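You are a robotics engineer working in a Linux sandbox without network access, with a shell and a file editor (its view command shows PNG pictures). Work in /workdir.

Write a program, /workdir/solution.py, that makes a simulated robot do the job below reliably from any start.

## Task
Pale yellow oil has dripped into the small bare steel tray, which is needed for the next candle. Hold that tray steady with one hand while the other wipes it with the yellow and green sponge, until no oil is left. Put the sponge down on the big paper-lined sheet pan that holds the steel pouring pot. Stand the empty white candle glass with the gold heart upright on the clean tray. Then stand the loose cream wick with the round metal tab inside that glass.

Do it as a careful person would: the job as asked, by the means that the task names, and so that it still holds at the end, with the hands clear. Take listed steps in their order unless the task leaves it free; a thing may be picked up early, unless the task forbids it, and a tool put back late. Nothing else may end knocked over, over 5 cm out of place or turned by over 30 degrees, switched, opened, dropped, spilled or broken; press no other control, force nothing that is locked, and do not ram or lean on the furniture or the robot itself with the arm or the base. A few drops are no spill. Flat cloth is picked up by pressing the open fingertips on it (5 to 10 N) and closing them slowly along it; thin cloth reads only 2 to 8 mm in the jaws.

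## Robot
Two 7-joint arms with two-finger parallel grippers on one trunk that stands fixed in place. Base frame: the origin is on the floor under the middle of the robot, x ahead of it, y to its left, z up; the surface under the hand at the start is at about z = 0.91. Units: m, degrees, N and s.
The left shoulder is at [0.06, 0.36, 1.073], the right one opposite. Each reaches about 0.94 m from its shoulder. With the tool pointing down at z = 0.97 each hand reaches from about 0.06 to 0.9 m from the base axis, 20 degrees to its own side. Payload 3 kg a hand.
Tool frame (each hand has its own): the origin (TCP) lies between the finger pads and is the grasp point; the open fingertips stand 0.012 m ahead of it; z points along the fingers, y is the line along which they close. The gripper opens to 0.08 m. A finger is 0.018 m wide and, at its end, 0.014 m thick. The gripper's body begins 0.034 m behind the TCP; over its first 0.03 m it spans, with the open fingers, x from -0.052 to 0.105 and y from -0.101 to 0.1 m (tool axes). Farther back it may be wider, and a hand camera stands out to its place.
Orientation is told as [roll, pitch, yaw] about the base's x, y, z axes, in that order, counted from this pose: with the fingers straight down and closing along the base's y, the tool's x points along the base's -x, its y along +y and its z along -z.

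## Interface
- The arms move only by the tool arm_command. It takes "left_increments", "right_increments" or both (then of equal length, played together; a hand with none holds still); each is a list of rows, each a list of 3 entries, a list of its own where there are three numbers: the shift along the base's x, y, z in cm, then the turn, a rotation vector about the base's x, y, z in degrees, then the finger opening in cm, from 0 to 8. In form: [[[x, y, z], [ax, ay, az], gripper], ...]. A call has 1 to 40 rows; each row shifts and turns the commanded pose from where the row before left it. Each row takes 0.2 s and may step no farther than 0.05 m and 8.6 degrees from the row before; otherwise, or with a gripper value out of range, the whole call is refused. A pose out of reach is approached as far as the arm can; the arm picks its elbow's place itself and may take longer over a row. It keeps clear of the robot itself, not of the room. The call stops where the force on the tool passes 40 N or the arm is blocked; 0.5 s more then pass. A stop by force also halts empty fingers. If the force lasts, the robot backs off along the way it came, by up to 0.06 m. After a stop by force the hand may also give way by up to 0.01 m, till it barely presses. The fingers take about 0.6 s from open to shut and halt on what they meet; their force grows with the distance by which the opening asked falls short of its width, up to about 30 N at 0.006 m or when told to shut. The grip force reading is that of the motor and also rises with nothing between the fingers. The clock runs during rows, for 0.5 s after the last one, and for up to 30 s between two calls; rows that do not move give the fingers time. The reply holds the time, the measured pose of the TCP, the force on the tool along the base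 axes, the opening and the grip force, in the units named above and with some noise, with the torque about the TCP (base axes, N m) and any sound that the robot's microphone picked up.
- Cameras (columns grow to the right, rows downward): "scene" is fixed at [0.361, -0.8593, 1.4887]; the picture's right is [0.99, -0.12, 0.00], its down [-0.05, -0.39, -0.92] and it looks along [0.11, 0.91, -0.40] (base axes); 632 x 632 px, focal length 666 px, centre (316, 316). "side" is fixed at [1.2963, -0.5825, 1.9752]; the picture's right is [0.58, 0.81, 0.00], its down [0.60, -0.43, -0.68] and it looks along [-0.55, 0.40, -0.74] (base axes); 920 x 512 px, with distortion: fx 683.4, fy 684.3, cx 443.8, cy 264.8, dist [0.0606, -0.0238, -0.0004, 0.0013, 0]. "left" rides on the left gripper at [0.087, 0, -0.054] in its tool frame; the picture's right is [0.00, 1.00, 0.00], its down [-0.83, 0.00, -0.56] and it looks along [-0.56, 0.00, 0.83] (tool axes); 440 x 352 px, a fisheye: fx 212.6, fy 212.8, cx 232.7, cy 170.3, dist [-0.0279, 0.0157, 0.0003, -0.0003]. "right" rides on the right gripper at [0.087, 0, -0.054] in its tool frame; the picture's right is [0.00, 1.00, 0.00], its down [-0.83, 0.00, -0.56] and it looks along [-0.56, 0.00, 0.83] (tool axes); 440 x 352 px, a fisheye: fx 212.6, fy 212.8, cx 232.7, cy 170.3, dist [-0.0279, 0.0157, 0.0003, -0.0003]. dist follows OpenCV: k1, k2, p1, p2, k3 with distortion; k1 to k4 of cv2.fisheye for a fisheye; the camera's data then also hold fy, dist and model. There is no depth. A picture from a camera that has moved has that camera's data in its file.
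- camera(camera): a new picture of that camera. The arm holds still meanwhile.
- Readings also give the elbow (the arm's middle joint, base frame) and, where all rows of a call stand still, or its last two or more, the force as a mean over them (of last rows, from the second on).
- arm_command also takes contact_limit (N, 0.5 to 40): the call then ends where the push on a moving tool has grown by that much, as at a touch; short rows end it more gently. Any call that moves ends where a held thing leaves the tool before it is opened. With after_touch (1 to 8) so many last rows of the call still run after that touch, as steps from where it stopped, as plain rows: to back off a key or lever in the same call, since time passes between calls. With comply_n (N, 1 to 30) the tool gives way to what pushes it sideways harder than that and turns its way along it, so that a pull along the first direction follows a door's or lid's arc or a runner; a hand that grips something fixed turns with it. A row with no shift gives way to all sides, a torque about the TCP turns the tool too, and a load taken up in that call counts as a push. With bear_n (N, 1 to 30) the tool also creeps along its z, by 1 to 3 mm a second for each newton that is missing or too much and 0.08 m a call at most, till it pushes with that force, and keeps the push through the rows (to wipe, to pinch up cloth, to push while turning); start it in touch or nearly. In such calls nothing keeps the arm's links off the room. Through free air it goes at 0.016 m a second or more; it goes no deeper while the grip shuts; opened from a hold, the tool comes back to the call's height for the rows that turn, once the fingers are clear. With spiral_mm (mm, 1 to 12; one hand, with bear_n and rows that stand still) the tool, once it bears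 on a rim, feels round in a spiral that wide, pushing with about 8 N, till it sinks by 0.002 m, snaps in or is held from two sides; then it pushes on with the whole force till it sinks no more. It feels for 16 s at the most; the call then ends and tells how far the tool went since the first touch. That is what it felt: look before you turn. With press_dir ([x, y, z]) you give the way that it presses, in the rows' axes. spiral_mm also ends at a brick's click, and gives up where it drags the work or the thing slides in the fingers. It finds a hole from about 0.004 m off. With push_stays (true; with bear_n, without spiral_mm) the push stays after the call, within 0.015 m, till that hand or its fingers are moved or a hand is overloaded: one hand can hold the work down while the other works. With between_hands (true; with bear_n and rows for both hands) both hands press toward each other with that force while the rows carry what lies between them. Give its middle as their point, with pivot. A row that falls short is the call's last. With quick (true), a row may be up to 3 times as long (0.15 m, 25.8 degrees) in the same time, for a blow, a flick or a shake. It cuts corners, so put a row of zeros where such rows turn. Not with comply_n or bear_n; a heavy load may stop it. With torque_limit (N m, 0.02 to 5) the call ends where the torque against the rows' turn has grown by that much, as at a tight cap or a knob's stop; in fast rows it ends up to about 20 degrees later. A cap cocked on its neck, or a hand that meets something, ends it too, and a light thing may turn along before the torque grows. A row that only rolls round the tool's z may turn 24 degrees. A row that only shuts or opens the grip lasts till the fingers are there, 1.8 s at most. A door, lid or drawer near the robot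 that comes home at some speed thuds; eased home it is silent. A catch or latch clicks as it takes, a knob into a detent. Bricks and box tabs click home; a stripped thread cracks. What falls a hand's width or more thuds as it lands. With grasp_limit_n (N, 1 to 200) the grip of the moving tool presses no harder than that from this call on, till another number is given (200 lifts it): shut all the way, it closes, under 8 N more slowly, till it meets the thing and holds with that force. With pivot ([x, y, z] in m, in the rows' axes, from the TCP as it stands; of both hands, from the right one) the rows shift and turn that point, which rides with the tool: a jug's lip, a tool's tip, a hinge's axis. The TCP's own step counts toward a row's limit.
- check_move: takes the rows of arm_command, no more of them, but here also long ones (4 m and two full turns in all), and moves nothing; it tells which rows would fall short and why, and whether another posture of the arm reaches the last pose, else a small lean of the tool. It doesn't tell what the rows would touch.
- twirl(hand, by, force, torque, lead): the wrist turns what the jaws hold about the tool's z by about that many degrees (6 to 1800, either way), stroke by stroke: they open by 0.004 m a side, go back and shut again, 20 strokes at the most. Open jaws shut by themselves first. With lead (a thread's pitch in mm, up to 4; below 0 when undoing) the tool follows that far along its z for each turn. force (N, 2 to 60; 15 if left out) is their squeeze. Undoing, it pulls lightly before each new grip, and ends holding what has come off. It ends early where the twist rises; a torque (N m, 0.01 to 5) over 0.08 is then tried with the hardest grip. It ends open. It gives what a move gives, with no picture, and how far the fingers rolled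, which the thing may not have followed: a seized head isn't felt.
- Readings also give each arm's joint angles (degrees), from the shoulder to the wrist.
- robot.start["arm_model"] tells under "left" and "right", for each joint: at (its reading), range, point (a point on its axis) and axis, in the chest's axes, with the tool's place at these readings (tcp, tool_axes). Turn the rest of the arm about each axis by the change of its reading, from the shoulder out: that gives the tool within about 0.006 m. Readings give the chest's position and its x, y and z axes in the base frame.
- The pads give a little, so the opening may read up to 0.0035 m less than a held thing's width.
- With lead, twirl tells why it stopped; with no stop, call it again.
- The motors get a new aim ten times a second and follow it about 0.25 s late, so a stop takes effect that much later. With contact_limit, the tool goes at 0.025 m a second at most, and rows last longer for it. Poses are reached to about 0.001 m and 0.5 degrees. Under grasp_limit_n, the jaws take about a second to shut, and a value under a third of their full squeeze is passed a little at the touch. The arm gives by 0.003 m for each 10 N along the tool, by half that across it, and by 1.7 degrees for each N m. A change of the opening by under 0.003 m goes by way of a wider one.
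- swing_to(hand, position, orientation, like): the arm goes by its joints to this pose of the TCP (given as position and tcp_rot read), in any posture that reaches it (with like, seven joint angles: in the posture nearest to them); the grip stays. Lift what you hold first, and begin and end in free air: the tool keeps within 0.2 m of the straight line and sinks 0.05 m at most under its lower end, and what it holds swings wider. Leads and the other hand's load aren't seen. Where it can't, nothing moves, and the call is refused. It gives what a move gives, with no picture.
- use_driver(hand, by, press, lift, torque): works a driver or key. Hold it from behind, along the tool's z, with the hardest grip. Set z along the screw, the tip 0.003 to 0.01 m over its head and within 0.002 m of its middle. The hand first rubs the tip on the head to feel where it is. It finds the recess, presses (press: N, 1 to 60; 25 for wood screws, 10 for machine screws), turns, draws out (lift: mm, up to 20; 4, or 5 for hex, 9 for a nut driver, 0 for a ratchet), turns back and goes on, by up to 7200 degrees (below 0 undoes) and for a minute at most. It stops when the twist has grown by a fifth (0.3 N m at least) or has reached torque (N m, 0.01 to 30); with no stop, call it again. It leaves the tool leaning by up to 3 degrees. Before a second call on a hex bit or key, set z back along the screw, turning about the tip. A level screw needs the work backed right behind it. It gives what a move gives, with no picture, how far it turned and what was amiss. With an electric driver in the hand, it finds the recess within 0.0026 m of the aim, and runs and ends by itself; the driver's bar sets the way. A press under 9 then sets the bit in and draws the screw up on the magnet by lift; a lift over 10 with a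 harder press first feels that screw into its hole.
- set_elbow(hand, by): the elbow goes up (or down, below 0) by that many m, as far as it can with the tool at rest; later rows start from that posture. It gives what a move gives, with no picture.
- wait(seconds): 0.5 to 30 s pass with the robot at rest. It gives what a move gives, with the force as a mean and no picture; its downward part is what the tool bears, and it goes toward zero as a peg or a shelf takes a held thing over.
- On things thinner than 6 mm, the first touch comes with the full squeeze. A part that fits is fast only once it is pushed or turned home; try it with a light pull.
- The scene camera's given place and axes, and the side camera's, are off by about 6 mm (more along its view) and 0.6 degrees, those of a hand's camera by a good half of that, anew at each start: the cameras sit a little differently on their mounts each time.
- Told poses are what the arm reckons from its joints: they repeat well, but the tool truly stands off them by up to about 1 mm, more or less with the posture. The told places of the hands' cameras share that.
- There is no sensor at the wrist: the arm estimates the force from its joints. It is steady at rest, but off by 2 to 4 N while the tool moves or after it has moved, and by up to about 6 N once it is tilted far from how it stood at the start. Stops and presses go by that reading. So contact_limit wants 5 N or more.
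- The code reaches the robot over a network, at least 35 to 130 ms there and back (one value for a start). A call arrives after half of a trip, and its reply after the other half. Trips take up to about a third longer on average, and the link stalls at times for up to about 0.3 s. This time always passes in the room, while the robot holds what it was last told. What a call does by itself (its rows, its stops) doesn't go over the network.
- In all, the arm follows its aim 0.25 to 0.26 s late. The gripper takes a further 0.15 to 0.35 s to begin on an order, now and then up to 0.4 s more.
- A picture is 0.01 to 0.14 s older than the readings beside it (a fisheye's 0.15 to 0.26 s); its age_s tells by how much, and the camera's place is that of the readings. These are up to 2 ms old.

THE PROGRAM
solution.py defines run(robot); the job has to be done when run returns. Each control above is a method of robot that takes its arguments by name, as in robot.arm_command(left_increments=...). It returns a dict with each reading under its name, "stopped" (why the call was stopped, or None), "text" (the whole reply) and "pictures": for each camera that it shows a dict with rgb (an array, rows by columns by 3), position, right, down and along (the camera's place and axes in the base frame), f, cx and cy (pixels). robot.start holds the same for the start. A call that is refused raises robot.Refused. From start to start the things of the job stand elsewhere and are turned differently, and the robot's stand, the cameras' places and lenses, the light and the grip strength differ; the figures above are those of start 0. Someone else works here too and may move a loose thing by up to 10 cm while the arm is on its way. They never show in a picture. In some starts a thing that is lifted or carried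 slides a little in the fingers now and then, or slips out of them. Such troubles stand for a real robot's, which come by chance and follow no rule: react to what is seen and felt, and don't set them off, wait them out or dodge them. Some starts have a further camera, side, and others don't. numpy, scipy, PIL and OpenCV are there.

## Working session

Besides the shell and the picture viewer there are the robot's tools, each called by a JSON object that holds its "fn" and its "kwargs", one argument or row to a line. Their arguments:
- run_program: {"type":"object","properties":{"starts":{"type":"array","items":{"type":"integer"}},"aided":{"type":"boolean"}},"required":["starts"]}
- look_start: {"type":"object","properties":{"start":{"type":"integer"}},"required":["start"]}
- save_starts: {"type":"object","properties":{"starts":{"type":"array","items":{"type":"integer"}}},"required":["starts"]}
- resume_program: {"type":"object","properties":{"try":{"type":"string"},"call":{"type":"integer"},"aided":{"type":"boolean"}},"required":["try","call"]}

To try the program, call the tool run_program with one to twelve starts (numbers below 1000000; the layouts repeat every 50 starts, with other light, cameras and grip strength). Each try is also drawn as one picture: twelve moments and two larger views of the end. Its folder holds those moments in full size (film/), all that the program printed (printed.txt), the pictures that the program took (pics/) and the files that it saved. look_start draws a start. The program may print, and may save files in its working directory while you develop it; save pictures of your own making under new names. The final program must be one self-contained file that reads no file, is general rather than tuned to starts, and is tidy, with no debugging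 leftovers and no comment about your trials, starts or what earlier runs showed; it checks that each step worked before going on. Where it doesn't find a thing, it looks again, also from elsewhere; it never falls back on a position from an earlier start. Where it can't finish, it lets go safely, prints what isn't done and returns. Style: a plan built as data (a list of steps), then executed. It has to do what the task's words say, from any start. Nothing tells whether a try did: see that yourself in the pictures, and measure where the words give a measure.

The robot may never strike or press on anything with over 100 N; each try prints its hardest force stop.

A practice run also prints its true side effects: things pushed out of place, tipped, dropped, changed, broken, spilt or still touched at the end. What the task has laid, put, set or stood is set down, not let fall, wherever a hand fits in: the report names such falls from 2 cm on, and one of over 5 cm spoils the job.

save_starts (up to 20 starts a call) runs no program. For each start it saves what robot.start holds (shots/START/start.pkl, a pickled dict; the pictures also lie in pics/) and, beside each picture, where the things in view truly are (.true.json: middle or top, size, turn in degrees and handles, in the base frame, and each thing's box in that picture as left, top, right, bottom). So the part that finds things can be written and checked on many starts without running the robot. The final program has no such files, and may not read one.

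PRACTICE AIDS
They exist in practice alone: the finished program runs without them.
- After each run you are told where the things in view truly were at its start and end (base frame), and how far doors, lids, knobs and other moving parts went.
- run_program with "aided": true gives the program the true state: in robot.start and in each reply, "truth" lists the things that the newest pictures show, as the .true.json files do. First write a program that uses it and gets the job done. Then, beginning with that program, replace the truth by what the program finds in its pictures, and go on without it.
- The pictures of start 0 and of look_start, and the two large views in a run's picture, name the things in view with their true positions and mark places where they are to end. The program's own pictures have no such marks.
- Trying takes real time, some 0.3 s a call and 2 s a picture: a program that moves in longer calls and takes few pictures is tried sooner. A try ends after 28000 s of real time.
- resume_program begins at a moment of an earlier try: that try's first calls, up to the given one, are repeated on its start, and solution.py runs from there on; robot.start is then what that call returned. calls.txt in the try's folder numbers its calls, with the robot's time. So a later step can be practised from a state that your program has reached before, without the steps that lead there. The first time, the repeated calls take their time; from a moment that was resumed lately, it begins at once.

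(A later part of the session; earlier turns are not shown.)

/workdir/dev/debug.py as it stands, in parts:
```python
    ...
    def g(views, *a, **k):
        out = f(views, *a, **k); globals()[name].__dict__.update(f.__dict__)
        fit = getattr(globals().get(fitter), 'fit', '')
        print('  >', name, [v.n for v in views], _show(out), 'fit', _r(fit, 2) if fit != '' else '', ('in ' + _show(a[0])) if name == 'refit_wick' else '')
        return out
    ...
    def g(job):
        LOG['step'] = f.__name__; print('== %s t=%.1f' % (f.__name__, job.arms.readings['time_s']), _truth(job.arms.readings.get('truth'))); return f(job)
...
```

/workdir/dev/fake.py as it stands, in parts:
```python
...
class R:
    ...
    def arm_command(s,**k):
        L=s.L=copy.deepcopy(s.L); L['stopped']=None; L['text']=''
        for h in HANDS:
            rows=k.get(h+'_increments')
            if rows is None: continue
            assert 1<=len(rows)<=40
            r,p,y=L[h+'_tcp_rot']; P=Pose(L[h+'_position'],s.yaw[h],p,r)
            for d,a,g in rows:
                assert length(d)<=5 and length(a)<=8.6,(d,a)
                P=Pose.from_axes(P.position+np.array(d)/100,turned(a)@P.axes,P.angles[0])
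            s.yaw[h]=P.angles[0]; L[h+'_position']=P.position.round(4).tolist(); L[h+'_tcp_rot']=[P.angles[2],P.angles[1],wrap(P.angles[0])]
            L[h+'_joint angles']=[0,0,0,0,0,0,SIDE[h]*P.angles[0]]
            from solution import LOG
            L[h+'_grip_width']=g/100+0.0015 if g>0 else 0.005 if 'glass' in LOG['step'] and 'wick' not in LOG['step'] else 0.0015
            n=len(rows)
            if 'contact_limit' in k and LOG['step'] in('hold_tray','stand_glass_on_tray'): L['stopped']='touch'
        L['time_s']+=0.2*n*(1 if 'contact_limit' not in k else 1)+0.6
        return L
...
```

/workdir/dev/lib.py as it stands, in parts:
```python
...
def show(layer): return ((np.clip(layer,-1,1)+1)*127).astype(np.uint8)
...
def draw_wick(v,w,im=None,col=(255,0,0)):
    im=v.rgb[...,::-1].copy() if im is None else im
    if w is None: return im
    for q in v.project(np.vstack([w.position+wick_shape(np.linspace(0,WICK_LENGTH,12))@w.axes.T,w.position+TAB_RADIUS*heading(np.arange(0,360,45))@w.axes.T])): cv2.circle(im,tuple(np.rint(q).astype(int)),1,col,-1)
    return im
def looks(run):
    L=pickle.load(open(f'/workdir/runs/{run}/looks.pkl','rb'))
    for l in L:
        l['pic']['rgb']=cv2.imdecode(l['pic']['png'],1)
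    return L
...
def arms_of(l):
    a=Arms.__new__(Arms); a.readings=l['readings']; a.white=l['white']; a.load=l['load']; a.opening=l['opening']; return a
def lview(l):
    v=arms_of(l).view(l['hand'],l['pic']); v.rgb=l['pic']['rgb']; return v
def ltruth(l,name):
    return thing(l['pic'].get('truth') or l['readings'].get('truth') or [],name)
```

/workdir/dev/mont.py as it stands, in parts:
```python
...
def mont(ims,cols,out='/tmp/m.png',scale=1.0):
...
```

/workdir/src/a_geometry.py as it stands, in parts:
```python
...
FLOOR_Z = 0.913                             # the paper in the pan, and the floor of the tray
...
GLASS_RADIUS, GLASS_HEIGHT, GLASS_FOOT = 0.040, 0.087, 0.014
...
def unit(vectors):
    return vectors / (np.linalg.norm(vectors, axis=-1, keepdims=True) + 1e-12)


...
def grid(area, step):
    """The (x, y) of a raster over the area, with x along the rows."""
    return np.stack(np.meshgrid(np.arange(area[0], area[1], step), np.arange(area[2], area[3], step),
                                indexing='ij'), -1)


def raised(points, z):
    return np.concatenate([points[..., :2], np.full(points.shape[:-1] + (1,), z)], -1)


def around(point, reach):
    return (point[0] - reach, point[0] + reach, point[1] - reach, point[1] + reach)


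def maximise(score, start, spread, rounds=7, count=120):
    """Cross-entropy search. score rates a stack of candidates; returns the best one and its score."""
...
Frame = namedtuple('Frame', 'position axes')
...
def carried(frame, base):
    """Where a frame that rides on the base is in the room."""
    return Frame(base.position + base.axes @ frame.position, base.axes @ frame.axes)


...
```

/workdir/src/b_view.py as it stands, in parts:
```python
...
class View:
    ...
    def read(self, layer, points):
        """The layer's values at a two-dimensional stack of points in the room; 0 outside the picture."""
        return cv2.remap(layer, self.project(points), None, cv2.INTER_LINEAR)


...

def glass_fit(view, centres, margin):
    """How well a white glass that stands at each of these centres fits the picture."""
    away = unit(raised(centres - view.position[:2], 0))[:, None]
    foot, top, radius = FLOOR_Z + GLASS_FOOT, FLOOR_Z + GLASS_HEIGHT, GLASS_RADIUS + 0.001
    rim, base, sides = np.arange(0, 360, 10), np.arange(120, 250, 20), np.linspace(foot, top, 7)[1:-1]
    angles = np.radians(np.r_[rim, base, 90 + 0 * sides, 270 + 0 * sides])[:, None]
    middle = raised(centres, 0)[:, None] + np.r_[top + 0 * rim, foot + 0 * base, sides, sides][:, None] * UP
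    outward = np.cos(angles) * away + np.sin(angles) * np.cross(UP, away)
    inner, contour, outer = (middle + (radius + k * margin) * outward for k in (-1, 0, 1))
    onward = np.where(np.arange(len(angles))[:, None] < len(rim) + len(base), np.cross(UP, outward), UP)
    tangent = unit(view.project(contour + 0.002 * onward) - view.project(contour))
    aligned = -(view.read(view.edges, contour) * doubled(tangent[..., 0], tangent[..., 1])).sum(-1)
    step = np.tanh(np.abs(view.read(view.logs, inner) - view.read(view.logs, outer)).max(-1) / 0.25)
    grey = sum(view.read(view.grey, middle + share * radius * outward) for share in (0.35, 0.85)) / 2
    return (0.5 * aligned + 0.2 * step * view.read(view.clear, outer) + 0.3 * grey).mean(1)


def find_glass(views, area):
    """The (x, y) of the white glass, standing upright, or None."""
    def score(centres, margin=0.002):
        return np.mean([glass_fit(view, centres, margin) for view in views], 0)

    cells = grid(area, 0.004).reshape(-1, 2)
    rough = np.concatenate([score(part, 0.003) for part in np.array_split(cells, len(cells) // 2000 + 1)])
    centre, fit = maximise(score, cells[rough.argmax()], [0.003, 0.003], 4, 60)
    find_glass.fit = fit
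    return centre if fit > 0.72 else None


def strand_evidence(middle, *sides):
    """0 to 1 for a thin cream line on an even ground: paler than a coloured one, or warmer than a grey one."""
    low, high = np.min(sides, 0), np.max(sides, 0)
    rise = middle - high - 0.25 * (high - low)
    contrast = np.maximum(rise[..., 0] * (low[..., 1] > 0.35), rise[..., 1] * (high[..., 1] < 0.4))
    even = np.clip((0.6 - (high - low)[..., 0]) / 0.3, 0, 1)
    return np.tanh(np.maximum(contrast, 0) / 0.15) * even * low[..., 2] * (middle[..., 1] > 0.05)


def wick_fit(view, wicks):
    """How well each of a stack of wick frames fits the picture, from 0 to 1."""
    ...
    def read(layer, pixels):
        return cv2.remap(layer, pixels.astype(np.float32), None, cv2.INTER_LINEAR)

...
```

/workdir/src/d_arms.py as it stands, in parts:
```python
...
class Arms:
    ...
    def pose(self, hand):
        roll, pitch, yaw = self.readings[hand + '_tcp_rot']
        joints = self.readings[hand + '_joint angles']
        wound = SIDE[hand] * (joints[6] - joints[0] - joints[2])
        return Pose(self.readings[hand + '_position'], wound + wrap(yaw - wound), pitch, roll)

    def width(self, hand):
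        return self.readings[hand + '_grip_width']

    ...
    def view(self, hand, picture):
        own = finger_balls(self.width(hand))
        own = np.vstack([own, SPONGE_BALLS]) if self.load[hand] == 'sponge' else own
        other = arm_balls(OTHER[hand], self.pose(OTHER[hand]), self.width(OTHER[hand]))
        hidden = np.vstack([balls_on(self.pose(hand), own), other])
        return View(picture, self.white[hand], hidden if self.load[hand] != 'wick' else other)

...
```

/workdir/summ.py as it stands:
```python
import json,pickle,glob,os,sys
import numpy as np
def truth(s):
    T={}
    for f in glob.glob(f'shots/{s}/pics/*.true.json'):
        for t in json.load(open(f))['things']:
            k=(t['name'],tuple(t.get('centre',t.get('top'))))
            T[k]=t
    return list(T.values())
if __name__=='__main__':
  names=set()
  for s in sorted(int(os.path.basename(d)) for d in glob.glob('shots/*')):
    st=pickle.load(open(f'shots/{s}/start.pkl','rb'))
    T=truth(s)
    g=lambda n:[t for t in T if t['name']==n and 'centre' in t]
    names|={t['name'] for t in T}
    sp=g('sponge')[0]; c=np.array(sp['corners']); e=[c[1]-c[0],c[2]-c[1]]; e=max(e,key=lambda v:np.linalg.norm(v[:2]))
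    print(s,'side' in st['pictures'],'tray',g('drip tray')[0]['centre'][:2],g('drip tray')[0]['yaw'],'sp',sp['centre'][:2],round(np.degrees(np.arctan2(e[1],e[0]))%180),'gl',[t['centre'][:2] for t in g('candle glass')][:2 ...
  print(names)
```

```bash
cd /workdir; sed -i "s/            n=len(rows)/            n=len(rows); L[h+'_finger_force']=6/" dev/fake.py; sed -i "s/^solution.lies_within=.*/&\nsolution.find_lying_wick=lambda *a:Frame(*(p[0] for p in lying_wicks(np.array([[0.749,-0.075,-1.]]),-1)))/" dev/fake.py; python dev/fake.py 0 | tail -32 | cut -c1-130
cat > dev/brief.py <<'EOF'
import sys,re
# usage: brief.py RUN [from-step] : compact log
t=open(f'/workdir/runs/{sys.argv[1]}/printed.txt').read()
if len(sys.argv)>2: t=t[t.index('== '+sys.argv[2]):]
if len(sys.argv)>3 and '== '+sys.argv[3] in t: t=t[:t.index('== '+sys.argv[3])]
for l in t.split('\n'):
    l=re.sub(r" q \[[^\]]*\]",'',l); l=l.replace("['contact_limit']",'CL').replace(', ',',').replace('.0,',',').replace('.0]',']'); l=re.sub(r' +',' ',l)
    print(l[:250])
EOF
```

```text
     87.0 r n1 [0.7164, -0.0834, 0.9205] [-14.0, -12.0, 0.0] e0.0 F [0.0, 0.0, 0.0] w 0.025500000000000002 6 q [0, 0, 0, 0, 0, 0, 
     88.0 r n0 [0.7164, -0.0834, 0.9205] [-14.0, -12.0, -0.0] e0.0 F [0.0, 0.0, 0.0] w 0.0015 6 q [0, 0, 0, 0, 0, 0, 14]   
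     89.6 r n4 [0.7164, -0.0834, 0.977] [-14.0, -12.0, -0.0] e0.0 F [0.0, 0.0, 0.0] w 0.0015 6 q [0, 0, 0, 0, 0, 0, 14]   
== hand_wick_over t=89.6 
     93.4 r n13 [0.48, -0.12, 1.06] [57.0, -45.0, 0.0] e0.0 F [0.0, 0.0, 0.0] w 0.0015 6 q [0, 0, 0, 0, 0, 0, -56]   
     93.4 l n15 [0.5075, 0.0521, 1.1808] [-124.0, -60.0, 30.0] e0.0 F [0.0, 0.0, 0.0] w 0.0415 6 q [0, 0, 0, 0, 0, 0, -124]   
     95.0 l n4 [0.507, 0.0071, 1.1191] [-124.0, -60.0, 30.0] e0.1 F [0.0, 0.0, 0.0] w 0.0415 6 q [0, 0, 0, 0, 0, 0, -124]   
     96.6 l n4 [0.5064, -0.0379, 1.0973] [-124.0, -60.0, 30.0] e0.0 F [0.0, 0.0, 0.0] w 0.0415 6 q [0, 0, 0, 0, 0, 0, -124]   
     97.6 l n0 [0.5064, -0.0379, 1.0973] [-124.0, -60.0, 30.0] e0.0 F [0.0, 0.0, 0.0] w 0.0015 6 q [0, 0, 0, 0, 0, 0, -124]   
     98.4 r n0 [0.48, -0.12, 1.06] [57.0, -45.0, 0.0] e0.0 F [0.0, 0.0, 0.0] w 0.0315 6 q [0, 0, 0, 0, 0, 0, -56]   
     99.6 r n3 [0.4607, -0.1497, 1.0954] [57.0, -45.0, 0.0] e0.1 F [0.0, 0.0, 0.0] w 0.0315 6 q [0, 0, 0, 0, 0, 0, -56]   
== stand_wick_in_glass t=99.6 
    103.4 l n15 [0.7228, -0.1341, 1.155] [-37.0, -0.0, 15.0] e0.0 F [0.0, 0.0, 0.0] w 0.0015 6 q [0, 0, 0, 0, 0, 0, -37]   
    103.4 r n10 [0.38, -0.5, 1.22] [45.0, -0.0, 0.0] e0.0 F [0.0, 0.0, 0.0] w 0.0315 6 q [0, 0, 0, 0, 0, 0, -45]   
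  > refit_wick [23] tab[0.7129, -0.1452, 1.022] z[0.03, 0.03, 1.0] x[0.6, 0.8, -0.04] mid[0.7179, -0.1397, 1.0973] 0.17 fit  in ta
    105.4 l n6 [0.7224, -0.0028, 1.1535] [-29.0, -0.0, 18.0] e0.1 F [0.0, 0.0, 0.0] w 0.0015 6 q [0, 0, 0, 0, 0, 0, -29]   
  > find_glass [24] [0.7148, -0.0094] fit 0.79 
    107.4 l n6 [0.7192, -0.0017, 1.0735] [-29.0, -0.0, 18.0] e0.0 F [0.0, 0.0, 0.0] w 0.0015 6 q [0, 0, 0, 0, 0, 0, -29]   
    109.0 l n5 [0.7192, -0.0017, 1.0565] [-29.0, -0.0, 18.0] e0.0 F [0.0, 0.0, 0.0] w 0.0015 6 q [0, 0, 0, 0, 0, 0, -29] ['contact
    109.8 l n0 [0.7192, -0.0017, 1.0565] [-29.0, -0.0, 18.0] e0.0 F [0.0, 0.0, 0.0] w 0.006500000000000001 6 q [0, 0, 0, 0, 0, 0, 
    110.6 l n0 [0.7192, -0.0017, 1.0565] [-29.0, -0.0, 18.0] e0.0 F [0.0, 0.0, 0.0] w 0.0135 6 q [0, 0, 0, 0, 0, 0, -29]   
    111.4 l n0 [0.7192, -0.0017, 1.0565] [-29.0, -0.0, 18.0] e0.0 F [0.0, 0.0, 0.0] w 0.0465 6 q [0, 0, 0, 0, 0, 0, -29]   
    113.0 l n4 [0.7113, -0.0149, 1.1041] [-29.0, -0.0, 18.0] e0.0 F [0.0, 0.0, 0.0] w 0.0465 6 q [0, 0, 0, 0, 0, 0, -29]   
== check_wick_in_glass t=113.0 
    115.4 l n8 [0.6806, 0.0846, 1.15] [-70.0, -8.0, -0.0] e0.0 F [0.0, 0.0, 0.0] w 0.0465 6 q [0, 0, 0, 0, 0, 0, -70]   
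    118.8 r n13 [0.6382, -0.0737, 1.15] [40.0, -8.0, -0.0] e0.0 F [0.0, 0.0, 0.0] w 0.0315 6 q [0, 0, 0, 0, 0, 0, -40]   
    118.8 l n13 [0.38, 0.5, 1.22] [-45.0, 0.0, 0.0] e0.0 F [0.0, 0.0, 0.0] w 0.0465 6 q [0, 0, 0, 0, 0, 0, -45]   
  > refit_wick [27, 28] tab[0.7147, -0.0103, 0.9231] z[0.0, 0.0, 1.0] x[0.49, 0.87, -0.0] mid[0.7167, -0.0065, 0.9986] 0.041 fit  
== clear_hands t=118.8 
    122.2 r n13 [0.38, -0.5, 1.22] [45.0, 0.0, 0.0] e0.0 F [0.0, 0.0, 0.0] w 0.0315 6 q [0, 0, 0, 0, 0, 0, -45]   
Done.
END t 122.19999999999996
```

{"fn": "run_program", "kwargs": {
  "starts": [0,7,9],
  "aided": true
}}

```text
start 0: the program ran to its end; ended at 132 s after 86 calls; force stops 0; side effects: none; picture: runs/014_start0/film.png
truly, at the start (base frame, m): sponge middle [0.394, -0.073, 0.926]; drip tray middle [0.406, 0.135, 0.915], turned 9.0 degrees; front sheet pan top [0.735, -0.074, 0.912], turned -91.0 degrees; candle glass middle [0.716, -0.009, 0.956], turned -91.0 degrees; drip tray top [0.406, 0.138, 0.912], turned 9.0 degrees; tabbed wick middle [0.749, -0.077, 0.918], turned -91.0 degrees; kitchen scale tare button middle [0.594, 0.465, 0.929], slid to -0.0 (shut 0.0, open 0.002); candle glass middle [0.718, 0.093, 0.956], turned -91.0 degrees; curled label strip middle [0.632, 0.031, 0.927], turned -91.0 degrees; kitchen scale middle [0.68, 0.52, 0.919], turned -90.0 degrees; stirring stick middle [0.738, -0.193, 0.914], turned -2.0 degrees; stirring stick middle [0.74, -0.244, 0.914], turned -3.0 degrees; sheet pan middle [0.735, -0.074, 0.923], turned -91.0 degrees; parchment liner middle [0.743, -0.074, 0.914], its own corners [[0.59, 0.137, 0.913], [0.585, -0.281, 0.913], [0.889, -0.263, 0.932], [0.893, 0.111, 0.93]], 100%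 lying open
truly, at the end (base frame, m): sponge middle [0.646, -0.151, 0.929]; drip tray middle [0.406, 0.135, 0.915], turned 9.0 degrees; front sheet pan top [0.735, -0.074, 0.912], turned -91.0 degrees; candle glass middle [0.409, 0.141, 0.957], turned -72.0 degrees; drip tray top [0.405, 0.138, 0.912], turned 9.0 degrees; tabbed wick middle [0.41, 0.142, 1.005], turned 72.0 degrees; kitchen scale tare button middle [0.594, 0.465, 0.929], slid to -0.0 (shut 0.0, open 0.002); curled label strip middle [0.632, 0.031, 0.927], turned -91.0 degrees; label drawer middle [0.487, 0.28, 0.829], slid to 0.0 (shut 0.0, open 0.3); probe thermometer middle [0.6, 0.76, 0.917], turned -90.0 degrees; kitchen scale middle [0.68, 0.52, 0.919], turned -90.0 degrees; candle glass middle [0.718, 0.093, 0.956], turned -91.0 degrees
truly, parts that move: kitchen scale tare button slides from 0 (shut) to 2 (open) mm: -0 at the start, -0 to -0 on the way, -0 at the end; label drawer slides from 0 (shut) to 300 (open) mm: 0 at the start, 0 to 0 on the way, 0 at the end; thermometer key slides from 0 (shut) to 2 (open) mm: -0 at the start, -0 to -0 on the way, -0 at the end; tool drawer slides from 0 (shut) to 300 (open) mm: 0 at the start, 0 to 0 on the way, 0 at the end
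  > refit_wick [21] tab[0.4234, 0.0212, 1.0191] z[-0.07, -0.07, 0.99] x[0.64, 0.76, 0.1] mid[0.4207, 0.0188, 1.0947] 0.62 fit  in tab[0.4109, 0.0141, 1.0217] z[-0.0, 0.01, 1.0] x[0.7, 0.71, -0.0] mid[0.4136, 0.0173, 1.0972]
    114.3 l n6 [0.4124, 0.1546, 1.1566] [-31.0, -0.0, 10.0] e1.2 F [1.3, -0.9, 2.3] w 0.0016 30.0 q [30, -27, 3, 133, -8, 73, 4]   
  > find_glass [22] [0.4129, 0.1395] fit 0.84 
    116.8 l n6 [0.4131, 0.1491, 1.0774] [-32.0, -0.0, 10.0] e0.2 F [-0.4, 0.9, 1.7] w 0.0016 29.7 q [30, -24, 4, 142, -8, 61, 6]   
    118.9 l n5 [0.4132, 0.1488, 1.0628] [-32.0, -0.0, 10.0] e2.4 F [-1.3, 1.3, 0.8] w 0.0016 29.8 q [29, -23, 4, 144, -9, 59, 6] ['contact_limit'] stopped in row 5 (left hand): touch, as far along as the tool got 
    119.7 l n1 [0.413, 0.1491, 1.0636] [-32.0, -0.0, 10.0] e0.4 F [-0.7, 2.1, 2.4] w 0.0016 30.0 q [29, -23, 4, 144, -9, 59, 6]   
    121.1 l n0 [0.413, 0.149, 1.0636] [-32.0, -0.0, 10.0] e0.1 F [-1.7, 1.4, 1.4] w 0.0052 0.0 q [29, -23, 4, 144, -9, 59, 6]   
    122.1 l n0 [0.413, 0.149, 1.0636] [-32.0, -0.0, 10.0] e0.0 F [-1.2, 0.5, 1.0] w 0.0122 0.1 q [29, -23, 4, 144, -9, 59, 6]   
    123.3 l n0 [0.413, 0.149, 1.0636] [-32.0, -0.0, 10.0] e0.0 F [-1.4, 0.7, 1.4] w 0.0454 0.0 q [29, -23, 4, 144, -9, 59, 6]   
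    125.0 l n4 [0.4079, 0.1416, 1.1129] [-32.0, -0.0, 10.0] e0.7 F [-0.4, -0.2, 0.7] w 0.0454 0.2 q [30, -25, 5, 138, -7, 67, 5]   
== check_wick_in_glass t=125.0 sp[0.646, -0.151, 0.929] y0.946 t tr[0.406, 0.135, 0.915] y9.0 t0 gl[0.409, 0.141, 0.957] y-72.0 t0 wi[0.41, 0.142, 1.005] y72.0 t0 gl[0.718, 0.093, 0.956] y-91.0 t0
    127.4 l n7 [0.3783, 0.2338, 1.1497] [-70.0, -8.0, -0.0] e0.6 F [-0.5, 0.5, -0.1] w 0.0454 0.0 q [37, -44, -15, 147, -4, 71, -42]   
    127.4 r n1 [0.3799, -0.4998, 1.2202] [45.0, 0.0, 0.0] e0.3 F [-0.8, 1.1, -3.6] w 0.0302 0.0 q [-10, -38, -9, 131, -5, 86, -62]   
    131.5 r n15 [0.3365, 0.0745, 1.1492] [40.0, -8.0, -0.0] e1.1 F [-3.1, -1.6, -1.9] w 0.0302 0.2 q [-2, -22, 54, 122, 18, 64, 3]   
    131.5 l n7 [0.3796, 0.5, 1.2197] [-45.0, 0.0, 0.0] e0.5 F [-0.5, -1.1, -0.1] w 0.0454 0.0 q [18, -45, -28, 131, -19, 90, -46]   
  > refit_wick [25, 26] tab[0.4093, 0.1376, 0.9287] z[-0.01, -0.01, 1.0] x[0.33, 0.94, 0.02] mid[0.41, 0.1404, 1.0042] 0.31 fit  in tab[0.4125, 0.1398, 0.9262] z[0.0, -0.0, 1.0] x[0.46, 0.89, 0.0] mid[0.4144, 0.1432, 1.0017]
stand the wick in the glass: the wick isn't seen standing in the glass
Not done: stand the wick in the glass; take the hands away
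END t 131.5

start 7: the program ran to its end; ended at 127 s after 85 calls; force stops 0; side effects: none; picture: runs/014_start7/film.png
truly, at the start (base frame, m): sponge middle [0.41, -0.086, 0.926]; drip tray middle [0.472, 0.196, 0.915], turned -173.0 degrees; front sheet pan top [0.785, -0.024, 0.912], turned -91.0 degrees; candle glass middle [0.766, 0.041, 0.956], turned -91.0 degrees; drip tray top [0.472, 0.193, 0.912], turned -173.0 degrees; tabbed wick middle [0.799, -0.027, 0.918], turned -91.0 degrees; stirring stick middle [0.79, -0.194, 0.914], turned -3.0 degrees; stirring stick middle [0.788, -0.143, 0.914], turned -2.0 degrees
truly, at the end (base frame, m): sponge middle [0.698, -0.066, 0.929]; drip tray middle [0.472, 0.196, 0.915], turned -173.0 degrees; front sheet pan top [0.785, -0.024, 0.912], turned -91.0 degrees; candle glass middle [0.476, 0.197, 0.957], turned -69.0 degrees; drip tray top [0.473, 0.193, 0.912], turned -173.0 degrees; tabbed wick middle [0.475, 0.2, 1.005], turned 80.0 degrees; curled label strip middle [0.682, 0.081, 0.927], turned -91.0 degrees; kitchen scale tare button middle [0.644, 0.515, 0.929], slid to -0.0 (shut 0.0, open 0.002); label drawer middle [0.537, 0.33, 0.829], slid to 0.0 (shut 0.0, open 0.3); candle glass middle [0.768, 0.143, 0.956], turned -91.0 degrees
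truly, parts that move: label drawer slides from 0 (shut) to 300 (open) mm: 0 at the start, 0 to 0 on the way, 0 at the end; tool drawer slides from 0 (shut) to 300 (open) mm: 0 at the start, 0 to 0 on the way, 0 at the end; kitchen scale tare button slides from 0 (shut) to 2 (open) mm: -0 at the start, -0 to -0 on the way, -0 at the end; thermometer key slides from 0 (shut) to 2 (open) mm: -0 at the start, -0 to -0 on the way, -0 at the end
0.4, 1.6, -1.1] w 0.0014 32.8 q [18, -10, 19, 117, -12, 73, 6]   
    108.8 r n10 [0.3798, -0.4998, 1.2201] [45.0, -0.0, 0.0] e0.3 F [0.8, -1.5, -0.3] w 0.0302 0.2 q [-4, -39, -13, 131, -8, 86, -59]   
  > refit_wick [21] tab[0.4799, 0.0736, 1.0151] z[-0.06, -0.04, 1.0] x[0.48, 0.87, 0.07] mid[0.4772, 0.0738, 1.0906] 0.599 fit  in tab[0.4738, 0.0703, 1.0204] z[0.0, -0.01, 1.0] x[0.58, 0.82, 0.0] mid[0.4761, 0.0732, 1.0959]
    110.9 l n6 [0.4787, 0.21, 1.1591] [-21.0, 2.0, 11.0] e1.0 F [0.9, 1.3, -1.7] w 0.0014 32.8 q [12, -19, 10, 126, -8, 75, 3]   
  > find_glass [22] [0.4749, 0.1909] fit 0.85 
    113.2 l n6 [0.4797, 0.2006, 1.0797] [-22.0, 1.0, 12.0] e0.4 F [1.4, 0.3, 0.9] w 0.0014 33.5 q [13, -16, 11, 135, -9, 63, 6]   
    114.8 l n5 [0.4798, 0.2014, 1.063] [-22.0, 2.0, 11.0] e0.5 F [0.9, 1.9, -0.6] w 0.0014 32.9 q [13, -15, 11, 136, -9, 61, 5] ['contact_limit']  
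    116.1 l n0 [0.4798, 0.2015, 1.0631] [-22.0, 2.0, 11.0] e0.1 F [1.3, 1.5, -1.1] w 0.0054 0.0 q [13, -15, 11, 136, -9, 61, 5]   
    117.2 l n0 [0.4798, 0.2015, 1.0631] [-22.0, 2.0, 11.0] e0.0 F [1.5, 1.5, -1.0] w 0.0122 0.0 q [13, -15, 11, 136, -9, 61, 5]   
    118.4 l n0 [0.4798, 0.2014, 1.0631] [-22.0, 2.0, 11.0] e0.1 F [1.6, 1.6, -1.0] w 0.0454 0.0 q [13, -15, 11, 136, -9, 61, 5]   
    120.0 l n4 [0.4778, 0.1919, 1.1118] [-22.0, 2.0, 11.0] e0.5 F [0.8, 1.1, 0.1] w 0.0454 0.1 q [13, -17, 11, 131, -8, 68, 5]   
== check_wick_in_glass t=120.0 sp[0.698, -0.066, 0.929] y0.945 t tr[0.472, 0.196, 0.915] y-173.0 t0 gl[0.476, 0.197, 0.957] y-69.0 t0 wi[0.475, 0.2, 1.005] y80.0 t0 gl[0.768, 0.143, 0.956] y-91.0 t0
    122.6 l n9 [0.4403, 0.284, 1.1501] [-70.0, -8.0, -0.0] e1.0 F [1.0, -1.4, -0.5] w 0.0454 0.0 q [22, -34, -11, 140, 0, 69, -57]   
    122.6 r n1 [0.3797, -0.4998, 1.2201] [45.0, -0.0, 0.0] e0.4 F [0.9, -1.0, 0.9] w 0.0302 0.1 q [-4, -39, -13, 131, -8, 86, -59]   
    126.7 r n16 [0.3992, 0.1273, 1.1492] [40.0, -8.0, -0.0] e1.4 F [0.7, -1.5, 0.6] w 0.0302 0.1 q [8, 1, 47, 107, -4, 64, 17]   
    126.7 l n6 [0.38, 0.5007, 1.22] [-45.0, 0.0, 0.0] e0.7 F [2.3, -0.1, -1.7] w 0.0454 0.1 q [4, -40, -19, 131, -12, 87, -54]   
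  > refit_wick [25, 26] tab[0.4705, 0.1895, 0.925] z[-0.0, 0.05, 1.0] x[0.17, 0.98, -0.05] mid[0.4708, 0.1971, 1.0002] 0.303 fit  in tab[0.4742, 0.191, 0.9232] z[0.0, 0.0, 1.0] x[0.27, 0.96, -0.0] mid[0.4756, 0.1951, 0.9986]
stand the wick in the glass: the wick isn't seen standing in the glass
Not done: stand the wick in the glass; take the hands away
END t 126.7

start 9: the program ran to its end; ended at 111 s after 73 calls; force stops 0; side effects: none; picture: runs/014_start9/film.png
truly, at the start (base frame, m): sponge middle [0.426, -0.095, 0.926]; drip tray middle [0.538, 0.128, 0.915], turned -5.0 degrees; front sheet pan top [0.835, -0.074, 0.912], turned -91.0 degrees; candle glass middle [0.816, -0.009, 0.956], turned -91.0 degrees; drip tray top [0.538, 0.131, 0.912], turned -5.0 degrees; tabbed wick middle [0.849, -0.077, 0.918], turned -91.0 degrees; curled label strip middle [0.732, 0.031, 0.927], turned -91.0 degrees; candle glass middle [0.818, 0.093, 0.956], turned -91.0 degrees; kitchen scale tare button middle [0.694, 0.465, 0.929], slid to -0.0 (shut 0.0, open 0.002); stirring stick middle [0.84, -0.244, 0.914], turned -3.0 degrees; pouring pot middle [0.919, 0.03, 0.972], turned 89.0 degrees; kitchen scale middle [0.78, 0.52, 0.919], turned -90.0 degrees; stirring stick middle [0.838, -0.193, 0.914], turned -2.0 degrees
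truly, at the end (base frame, m): sponge middle [0.752, -0.14, 0.929]; drip tray middle [0.539, 0.128, 0.915], turned -5.0 degrees; front sheet pan top [0.835, -0.074, 0.912], turned -91.0 degrees; candle glass middle [0.816, -0.009, 0.956], turned -91.0 degrees; drip tray top [0.539, 0.131, 0.912], turned -5.0 degrees; tabbed wick middle [0.849, -0.077, 0.918], turned -91.0 degrees; curled label strip middle [0.732, 0.031, 0.927], turned -91.0 degrees; sheet pan middle [0.835, -0.074, 0.923], turned -91.0 degrees; parchment liner middle [0.843, -0.074, 0.914], its own corners [[0.69, 0.137, 0.913], [0.685, -0.281, 0.913], [0.989, -0.263, 0.932], [0.993, 0.111, 0.93]], 100% lying open; stirring stick middle [0.838, -0.193, 0.914], turned -2.0 degrees; candle glass middle [0.818, 0.093, 0.956], turned -91.0 degrees; pouring pot middle [0.919, 0.03, 0.972], turned 89.0 degrees; stirring stick middle [0.84, -0.244, 0.914], turned -3.0 degrees; beaker middle [0.934, -0.186, 0.947], turned 95.0 degrees; beaker middle [0.938, -0.243, 0.947], turned 95.0 degrees; kitchen scale tare button middle [0.694, 0.465, 0.929], slid to -0.0 (shut 0.0, open 0.002)
truly, parts that move: kitchen scale tare button slides from 0 (shut) to 2 (open) mm: -0 at the start, -0 to -0 on the way, -0 at the end; label drawer slides from 0 (shut) to 300 (open) mm: 0 at the start, 0 to 0 on the way, 0 at the end; tool drawer slides from 0 (shut) to 300 (open) mm: 0 at the start, 0 to 0 on the way, 0 at the end
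] w 0.0339 0.0 q [36, 45, -23, 60, 21, 56, -11]   
     92.4 l n1 [0.3795, 0.5, 1.2201] [-45.0, 0.0, 0.0] e0.5 F [-0.1, -0.6, 0.5] w 0.04 0.0 q [4, -40, -19, 131, -12, 87, -55]   
  > find_glass [23] None fit 0.69 
     94.6 r n5 [0.7157, -0.085, 1.1499] [10.0, 5.0, 0.0] e1.1 F [1.8, 2.5, -0.4] w 0.0339 0.1 q [37, 40, -29, 51, 18, 97, 5]   
     94.6 l n1 [0.38, 0.5002, 1.2199] [-45.0, -0.0, -0.0] e0.2 F [0.0, -0.3, 0.5] w 0.04 0.0 q [4, -40, -19, 131, -12, 87, -55]   
  > find_glass [24] [0.8084, -0.0128] fit 0.76 
     97.9 r n4 [0.8241, -0.0471, 1.075] [25.0, -22.0, -0.0] e0.3 F [0.1, 2.5, 1.4] w 0.0339 0.0 q [36, 45, -24, 61, 21, 55, -11]   
     97.9 l n1 [0.38, 0.5001, 1.2199] [-45.0, 0.0, -0.0] e0.1 F [0.2, 0.2, 1.2] w 0.04 0.1 q [4, -40, -19, 131, -12, 87, -55]   
  > find_glass [25] None fit 0.71 
    100.1 r n5 [0.7148, -0.085, 1.1498] [10.0, 5.0, 0.0] e0.3 F [0.3, 1.0, -0.7] w 0.0339 0.0 q [36, 39, -26, 51, 17, 97, 6]   
    100.1 l n1 [0.3799, 0.5, 1.2199] [-45.0, 0.0, 0.0] e0.1 F [-0.4, 0.2, 0.7] w 0.04 0.1 q [4, -40, -19, 131, -12, 87, -55]   
  > find_glass [26] [0.8096, -0.0122] fit 0.76 
    103.2 r n4 [0.8254, -0.0474, 1.0746] [25.0, -22.0, -0.0] e0.8 F [0.6, -0.6, 1.1] w 0.0339 0.1 q [37, 45, -25, 60, 22, 56, -12]   
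    103.2 l n1 [0.38, 0.5001, 1.2197] [-45.0, 0.0, 0.0] e0.3 F [-0.2, 0.1, 0.7] w 0.04 0.1 q [4, -40, -19, 131, -12, 87, -55]   
  > find_glass [27] None fit 0.67 
    105.4 r n5 [0.7142, -0.0845, 1.1514] [10.0, 5.0, -0.0] e1.5 F [-0.2, 0.6, 0.5] w 0.0339 0.0 q [37, 39, -27, 51, 17, 97, 6]   
    105.4 l n1 [0.3798, 0.4999, 1.2199] [-45.0, 0.0, -0.0] e0.2 F [0.3, -0.3, 1.8] w 0.04 0.1 q [4, -40, -19, 131, -12, 87, -55]   
  > find_glass [28] [0.8106, -0.0117] fit 0.79 
    108.5 r n4 [0.8269, -0.0464, 1.074] [25.0, -22.0, -0.0] e1.1 F [0.3, 0.6, 0.5] w 0.0339 0.0 q [36, 46, -25, 59, 22, 56, -12]   
    108.5 l n1 [0.3798, 0.4997, 1.2199] [-45.0, 0.0, 0.0] e0.4 F [0.4, -0.5, 0.7] w 0.04 0.1 q [4, -40, -19, 131, -12, 87, -55]   
  > find_glass [29] None fit 0.68 
    110.9 r n5 [0.7145, -0.0845, 1.1496] [10.0, 5.0, 0.0] e0.6 F [0.4, 0.9, -0.5] w 0.0339 0.1 q [37, 39, -27, 51, 17, 96, 6]   
    110.9 l n1 [0.3806, 0.4999, 1.2207] [-45.0, 0.0, 0.0] e0.9 F [0.2, 0.0, 1.0] w 0.04 0.1 q [4, -40, -19, 131, -12, 87, -55]   
  > find_glass [30] [0.8095, -0.0116] fit 0.75 
stand the glass on the tray: the glass doesn't stay in one place
Not done: stand the glass on the tray; stand the wick in the glass; take the hands away
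END t 110.9
```

```bash
cd /workdir; python - <<'EOF'
import sys; sys.path.insert(0,'/workdir/dev')
from lib import *
L=looks('014_start9'); ims=[]
for i in (3,27,28):
    v=lview(L[i]); ims.append(v.rgb[...,::-1])
for i in (3,27,28):
    v=lview(L[i]); ims.append(show(v.grey))
print(L[3]['white'])
v=lview(L[27]); 
for z in (0.93,0.96,0.99):
    q=np.array([[[0.816-0.04,-0.009,z]]]); g=v.read(v.logs,q)[0,0]; print(g,g[0]-g[1],g[1]-g[2])
mont(ims,3,scale=1.0)
EOF
python dev/brief.py 014_start9 survey take_glass | grep -vE '^ [0-9.]+ [lr] n[0-9]+ .*\] e[01]\.[0-9] F .* w [0-9.]+ [0-9.]+ $' | cut -c1-200
```

```text
{'left': array([178., 166., 161.]), 'right': array([196., 190., 186.])}
[-0.01940002 -0.1675981  -0.3323343 ] 0.14819808 0.16473621
[ 0.11951669  0.01252793 -0.10753632] 0.10698876 0.12006424
[0.19437143 0.13772795 0.08069959] 0.056643486 0.057028353
== survey t=0.0 sp[0.426,-0.095,0.926] y0.942 t tr[0.538,0.128,0.915] y-5.0 t0 gl[0.816,-0.009,0.956] y-91.0 t0 wi[0.849,-0.077,0.918] y-91.0 t93 gl[0.818,0.093,0.956] y-91.0 t0
 > find_pan [0,1] [0.8307,-0.0773,89.2716] fit 0.61 
 > find_tray [0,1] [0.5359,0.1218,174.1789] fit 0.78 
 > find_glass [3] [0.8104,-0.0141] fit 0.84 
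 > find_lying_wick [3] tab[0.7689,-0.0748,0.9215] z[1,-0.01,-0.05] x[-0.01,-1,-0] mid[0.8442,-0.0796,0.9176] fit [0.67,0.67,0.43,0.41,0.4,0.34] 
 > find_sponge [2,3,0,1] [0.4242,-0.0983,2.1178] fit 0.82 
 > find_tray [2] [0.5349,0.1276,174.6286] fit 0.82 
 > find_oil [2,0,1] 241 pts [-0.032,0.008] 1.0 fit 
== take_sponge t=2.7 sp[0.426,-0.095,0.926] y0.942 t tr[0.538,0.128,0.915] y-5.0 t0 gl[0.816,-0.009,0.956] y-91.0 t0 wi[0.849,-0.077,0.918] y-91.0 t93 gl[0.818,0.093,0.956] y-91.0 t0
 > find_sponge [4] [0.4213,-0.0965,2.4099] fit 1.0 
 10.1 r n7 [0.4218,-0.0963,0.9367] [2,-18,0] e0.6 F [0.1,1.3,0.8] w 0.0801 0.1 CL 
== hold_tray t=12.9 sp[0.424,-0.097,0.973] y0.991 t tr[0.538,0.128,0.915] y-5.0 t0 gl[0.816,-0.009,0.956] y-91.0 t0 wi[0.849,-0.077,0.918] y-91.0 t93 gl[0.818,0.093,0.956] y-91.0 t0
 > find_tray [5,6] [0.5357,0.1238,174.3377] fit 0.76 
 > find_tray [6] [0.5361,0.1232,174.6841] fit 0.76 
 > find_oil [5,6] 274 pts [-0.03,0] 0.968 fit 
 23.2 l n7 [0.4602,0.1311,0.9286] [-6,-18,0] e8.6 F [-1.4,-0.9,1.5] w 0.04 0.6 CL stopped in row 7 (left hand): touch,as far along as the tool got 
 25.0 l n0 [0.4603,0.1309,0.9284] [-6,-18,0] e0.3 F [-4.1,2.4,12.1] w 0.0398 0.0 ['bear_n'] 
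== wipe_tray t=25.0 sp[0.476,-0.166,1.027] y1.045 t tr[0.538,0.128,0.915] y-5.0 t0 gl[0.816,-0.009,0.956] y-91.0 t0 wi[0.849,-0.077,0.918] y-91.0 t93 gl[0.818,0.093,0.956] y-91.0 t0
 30.2 r n6 [0.5661,0.1218,0.9408] [174,-18,-0] e6.9 F [-0.4,1.3,2.6] w 0.042 6.7 CL stopped in row 6 (right hand): touch,as far along as the tool got 
 31.8 r n0 [0.5661,0.1219,0.9382] [174,-18,-0] e2.6 F [-0.7,1.6,5.1] w 0.042 7.0 ['bear_n'] 
 35.6 r n16 [0.572,0.0966,0.9354] [174,-18,0] e3.1 F [-2.4,0.3,7.1] w 0.042 6.5 ['bear_n'] 
 40.6 r n22 [0.5689,0.1191,0.935] [174,-18,0] e3.4 F [1.3,-1.7,5.7] w 0.042 6.5 ['bear_n'] 
 42.0 r n4 [0.6039,0.1173,0.9943] [174,-18,0] e3.4 F [0,0.6,1] w 0.0417 6.1 
== check_tray_clean t=42.0 sp[0.6,0.118,0.981] y0.999 t tr[0.539,0.127,0.915] y-5.0 t0 gl[0.816,-0.009,0.956] y-91.0 t0 wi[0.849,-0.077,0.918] y-91.0 t93 gl[0.818,0.093,0.956] y-91.0 t0
 44.8 l n3 [0.4598,0.1318,1.0125] [-6,-18,0] e4.5 F [0.3,0.9,0] w 0.04 0.1 
 > find_tray [7,8] [0.5401,0.123,174.2034] fit 0.77 
 > find_tray [8] [0.5404,0.1235,174.4694] fit 0.75 
 > find_oil [7,8] 0 pts 1.0 fit 
== put_sponge_on_pan t=46.3 sp[0.477,-0.165,1.027] y1.045 t tr[0.539,0.128,0.915] y-5.0 t0 gl[0.816,-0.009,0.956] y-91.0 t0 wi[0.849,-0.077,0.918] y-91.0 t93 gl[0.818,0.093,0.956] y-91.0 t0
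 56.0 r n8 [0.7489,-0.1389,0.9394] [-4,-18,0] e4.6 F [0.1,1.2,2.5] w 0.042 6.4 CL stopped in row 8 (right hand): touch,as far along as the tool got 
== check_sponge_on_pan t=59.0 sp[0.752,-0.14,0.929] y0.945 t tr[0.539,0.128,0.915] y-5.0 t0 gl[0.816,-0.009,0.956] y-91.0 t0 wi[0.849,-0.077,0.918] y-91.0 t93 gl[0.818,0.093,0.956] y-91.0 t0
 > find_sponge [10] [0.7496,-0.1405,175.8082] fit 0.98 
```

View /tmp/m.png

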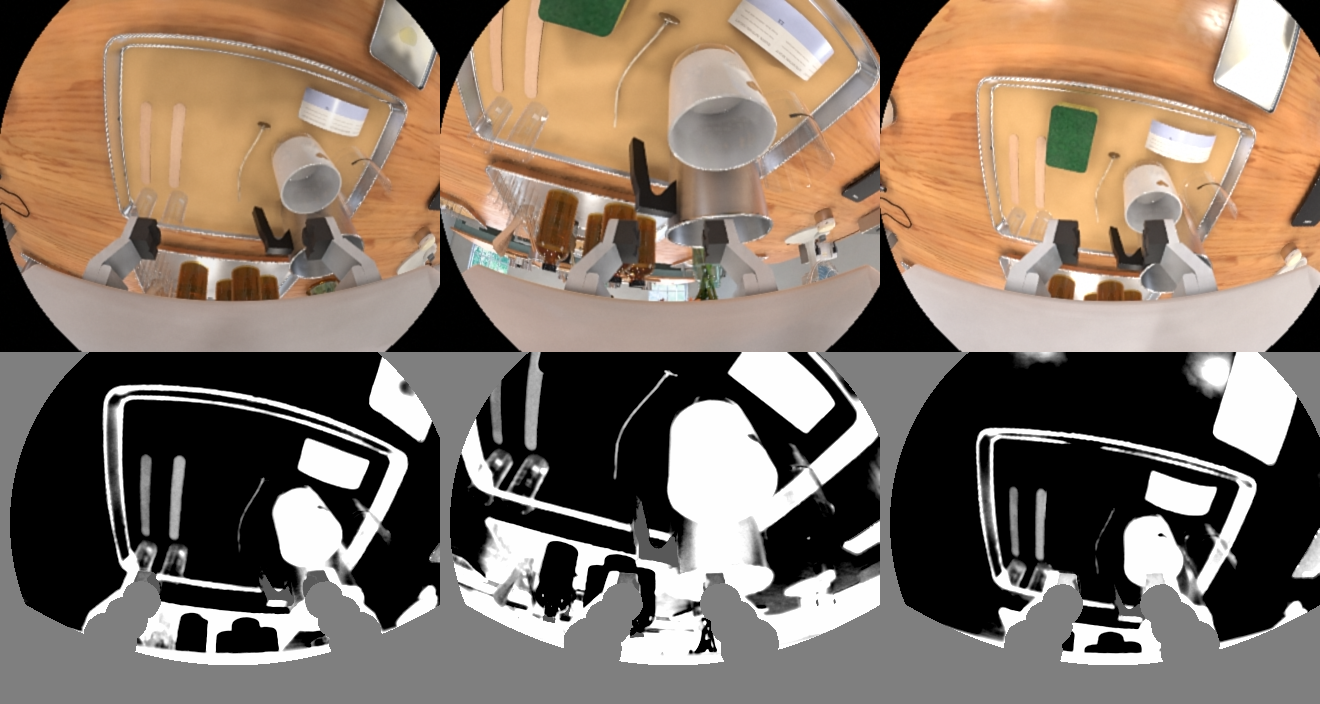

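```bash
cd /workdir; cat > dev/sub.py <<'EOF'
def sub(p,*pairs):
    s=open('/workdir/'+p).read()
    for a,b in pairs:
        assert s.count(a)==1,(p,a,s.count(a))
        s=s.replace(a,b)
    open('/workdir/'+p,'w').write(s)
def between(p,a,b,new):
    s=open('/workdir/'+p).read(); i=s.index(a); j=s.index(b,i+1) if b else len(s)
    open('/workdir/'+p,'w').write(s[:i]+new+s[j:])
EOF
python - <<'EOF'
import sys; sys.path.insert(0,'/workdir/dev')
from sub import *
sub('src/b_view.py',
('''def glass_fit(view, centres, margin):
    """How well a white glass that stands at each of these centres fits the picture."""
    away = unit(raised(centres - view.position[:2], 0))[:, None]
    foot, top, radius = FLOOR_Z + GLASS_FOOT, FLOOR_Z + GLASS_HEIGHT, GLASS_RADIUS + 0.001
''','''def glass_fit(view, places, margin):
    """How well a white glass that stands on each of these places fits the picture."""
    away = unit(raised(places - view.position, 0))[:, None]
    foot, top, radius = GLASS_FOOT, GLASS_HEIGHT, GLASS_RADIUS + 0.001
'''),
("middle = raised(centres, 0)[:, None] + np.r_","middle = places[:, None] + np.r_"))
between('src/b_view.py','def find_glass','def strand_evidence','''def find_glass(views, area):
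    """The (x, y) of the white glass, standing upright, or None."""
    def score(places, margin=0.002):
        return np.mean([glass_fit(view, places, margin) for view in views], 0)

    cells = raised(grid(area, 0.004).reshape(-1, 2), FLOOR_Z)
    rough = np.concatenate([score(part, 0.003) for part in np.array_split(cells, len(cells) // 2000 + 1)])
    place, fit = maximise(lambda places: score(places) - 500 * (places[:, 2] - FLOOR_Z) ** 2,
                          cells[rough.argmax()], [0.004, 0.004, 0.004], 6)
    find_glass.fit = [fit, 100 * (place[2] - FLOOR_Z)]
    return place[:2] if fit > 0.72 else None


''')
EOF
cat > dev/t8.py <<'EOF'
from lib import *
np.set_printoptions(precision=3,suppress=True,linewidth=200)
for run in sys.argv[1:]:
    L=looks(run); T=[];F=[]
    for i,l in enumerate(L[:26]):
        if i<2 or 'sponge' in l['step'] or l['step'] in('take_wick','hand_wick_over'): continue
        g=[g for g in ltruth(L[0],'candle glass')+ltruth(L[1],'candle glass')+ltruth(L[3],'candle glass')]; g=ltruth(l,'candle glass')
        v=lview(l)
        on=(i==3 or l['step'] in('take_glass','check_glass_on_tray','stand_wick_in_glass','check_wick_in_glass')) and g
        g=min(g,key=lambda g:g['centre'][1] if g['centre'][0]>0.65 else -9)['centre'] if on else None
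        c=find_glass([v],around(g,0.12) if on else around(l['job']['tray'],0.15))
        if on: T.append('%d%s:%.2f/%.0f%s'%(i,l['hand'][0],find_glass.fit[0],10*find_glass.fit[1],'' if c is None else str(np.rint(1000*(c-g[:2])).astype(int).tolist())))
        else: F.append('%.2f'%find_glass.fit[0])
    print(run,'TRUE',*T,'\n    FALSE',*F)
EOF
python dev/t8.py 014_start9 014_start0 014_start7 013_start2 013_start3
```

```text
014_start9 TRUE 3r:0.88/-5[-1, -1] 11r:0.87/-6[4, 2] 12r:0.77/-4[-3, -2] 13r:0.85/-8[4, 1] 14r:0.76/-3[-3, -2] 15r:0.85/-8[4, 0] 16r:0.75/-3[-4, -2] 17r:0.84/-7[4, 1] 18r:0.75/-4[-4, -1] 19r:0.83/-7[3, 0] 20r:0.78/-4[-3, -1] 21r:0.83/-8[3, 1] 22r:0.75/-4[-3, -2] 23r:0.86/-6[3, 1] 24r:0.78/-4[-5, -2] 25r:0.87/-6[4, 2] 
    FALSE 0.58 0.56 0.39 0.30 0.56
014_start0 TRUE 3r:0.93/-2[4, 1] 11r:0.86/-1[6, 1] 13r:0.88/-2[2, 6] 14l:0.80/-1[-1, -7] 21l:0.85/-2[3, 2] 22l:0.84/-4[2, 0] 23l:0.87/-2[4, -1] 24l:0.87/-2[4, -1] 25l:0.87/-3[2, -7] 
    FALSE 0.61 0.56 0.39 0.37 0.54 0.49
014_start7 TRUE 3r:0.92/2[1, 6] 11r:0.86/1[-3, 2] 13r:0.90/2[-3, 2] 14l:0.80/-2[-7, -5] 21l:0.83/-5[-2, -3] 22l:0.86/-2[0, -7] 23l:0.85/-3[0, -5] 24l:0.84/-2[-2, -5] 25l:0.87/-3[-3, -7] 
    FALSE 0.56 0.52 0.40 0.58 0.52 0.54
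013_start2 TRUE 3r:0.93/2[3, 2] 11r:0.87/2[-1, 0] 13r:0.86/2[1, 2] 14r:0.87/4[0, 0] 17r:0.88/2[-1, 2] 
    FALSE 0.59 0.39 0.57 0.39 0.59 0.59 0.59 0.56
013_start3 TRUE 3r:0.92/1[-1, 0] 11r:0.87/0[-2, -2] 13r:0.87/1[0, -2] 14r:0.86/1[-1, -2] 17r:0.85/0[-1, -1] 
    FALSE 0.59 0.53 0.40 0.53 0.53 0.39 0.43 0.42
```

```bash
cd /workdir; sed -i 's/fit > 0.72/fit > 0.7/' src/b_view.py; python - <<'EOF'
import sys; sys.path.insert(0,'/workdir/dev')
from lib import *
np.set_printoptions(precision=4,suppress=True,linewidth=200)
for run in ('014_start7','014_start0'):
  L=looks(run); ims=[]
  for i in range(15,27):
    l=L[i]; v=lview(l); A=arms_of(l); J=l['job']
    holder='right' if l['load']['right']=='wick' else 'left' if l['load']['left']=='wick' else None
    w=carried(Frame(*J['held_wick']),A.pose(holder)) if holder else Frame(*J['wick'])
    t=ltruth(l,'tabbed wick')
    mid=w.position+w.axes@[0.004,0,0.0755]
    print(i,l['hand'],l['step'],holder,'model-truth',(1000*(mid-t[0]['centre'])).round() if t else None,'tilt %.0f'%math.degrees(math.acos(w.axes[2,2])),t[0]['tilt'] if t else '', 'fit %.2f'%wick_fit(v,Frame(w.position[None],w.axes[None]))[0],A.width('left'),A.width('right'))
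    ims.append(draw_wick(v,w))
  if run.endswith('7'): mont(ims,4,scale=1.0)
EOF
```

```text
15 right take_wick None model-truth [-2.  4. -0.] tilt 93 92 fit 0.14 0.0659 0.0245
16 right take_wick None model-truth [-1.  1. -0.] tilt 93 92 fit 0.41 0.0659 0.0245
17 right take_wick right model-truth [-2. -0. -0.] tilt 93 93 fit 0.09 0.0659 0.0011
18 right hand_wick_over right model-truth [-1. -2. -1.] tilt 61 61 fit 0.10 0.04 0.0011
19 left hand_wick_over right model-truth [-0. -2. -1.] tilt 61 61 fit 0.09 0.04 0.0011
20 left hand_wick_over right model-truth [-0. -2. -1.] tilt 61 61 fit 0.06 0.04 0.0011
21 left stand_wick_in_glass left model-truth [-3. -4. -2.] tilt 0 5 fit 0.09 0.0014 0.0302
22 left stand_wick_in_glass left model-truth [-1. -3. -7.] tilt 0 2 fit 0.46 0.0014 0.0302
23 left stand_wick_in_glass left model-truth [-1. -3. -7.] tilt 0 2 fit 0.57 0.0014 0.0302
24 left check_wick_in_glass None model-truth [ 1. -5. -6.] tilt 0 0 fit 0.43 0.0454 0.0302
25 left check_wick_in_glass None model-truth [ 1. -5. -6.] tilt 0 0 fit 0.03 0.0454 0.0302
26 right check_wick_in_glass None model-truth [ 1. -5. -6.] tilt 0 0 fit 0.02 0.0454 0.0302
15 right take_wick None model-truth [ 1. -2. -0.] tilt 93 93 fit 0.89 0.04 0.0238
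16 right take_wick None model-truth [ 1. -3. -0.] tilt 93 93 fit 0.35 0.04 0.0238
17 right take_wick right model-truth [-1. -1.  0.] tilt 93 93 fit 0.08 0.04 0.0011
18 right hand_wick_over right model-truth [-0. -1. -0.] tilt 61 60 fit 0.14 0.04 0.0013
19 left hand_wick_over right model-truth [-0. -0. -0.] tilt 61 60 fit 0.12 0.04 0.0013
20 left hand_wick_over right model-truth [ 0. -0. -1.] tilt 61 60 fit 0.10 0.04 0.0013
21 left stand_wick_in_glass left model-truth [-3. -3. -1.] tilt 0 4 fit 0.12 0.0016 0.0302
22 left stand_wick_in_glass left model-truth [ 4. -0. -3.] tilt 0 1 fit 0.49 0.0016 0.0302
23 left stand_wick_in_glass left model-truth [ 4. -1. -4.] tilt 0 1 fit 0.49 0.0016 0.0302
24 left check_wick_in_glass None model-truth [ 4.  1. -3.] tilt 0 0 fit 0.22 0.0454 0.0302
25 left check_wick_in_glass None model-truth [ 4.  1. -3.] tilt 0 0 fit 0.01 0.0454 0.0302
26 right check_wick_in_glass None model-truth [ 4.  1. -3.] tilt 0 0 fit 0.05 0.0454 0.0302
```

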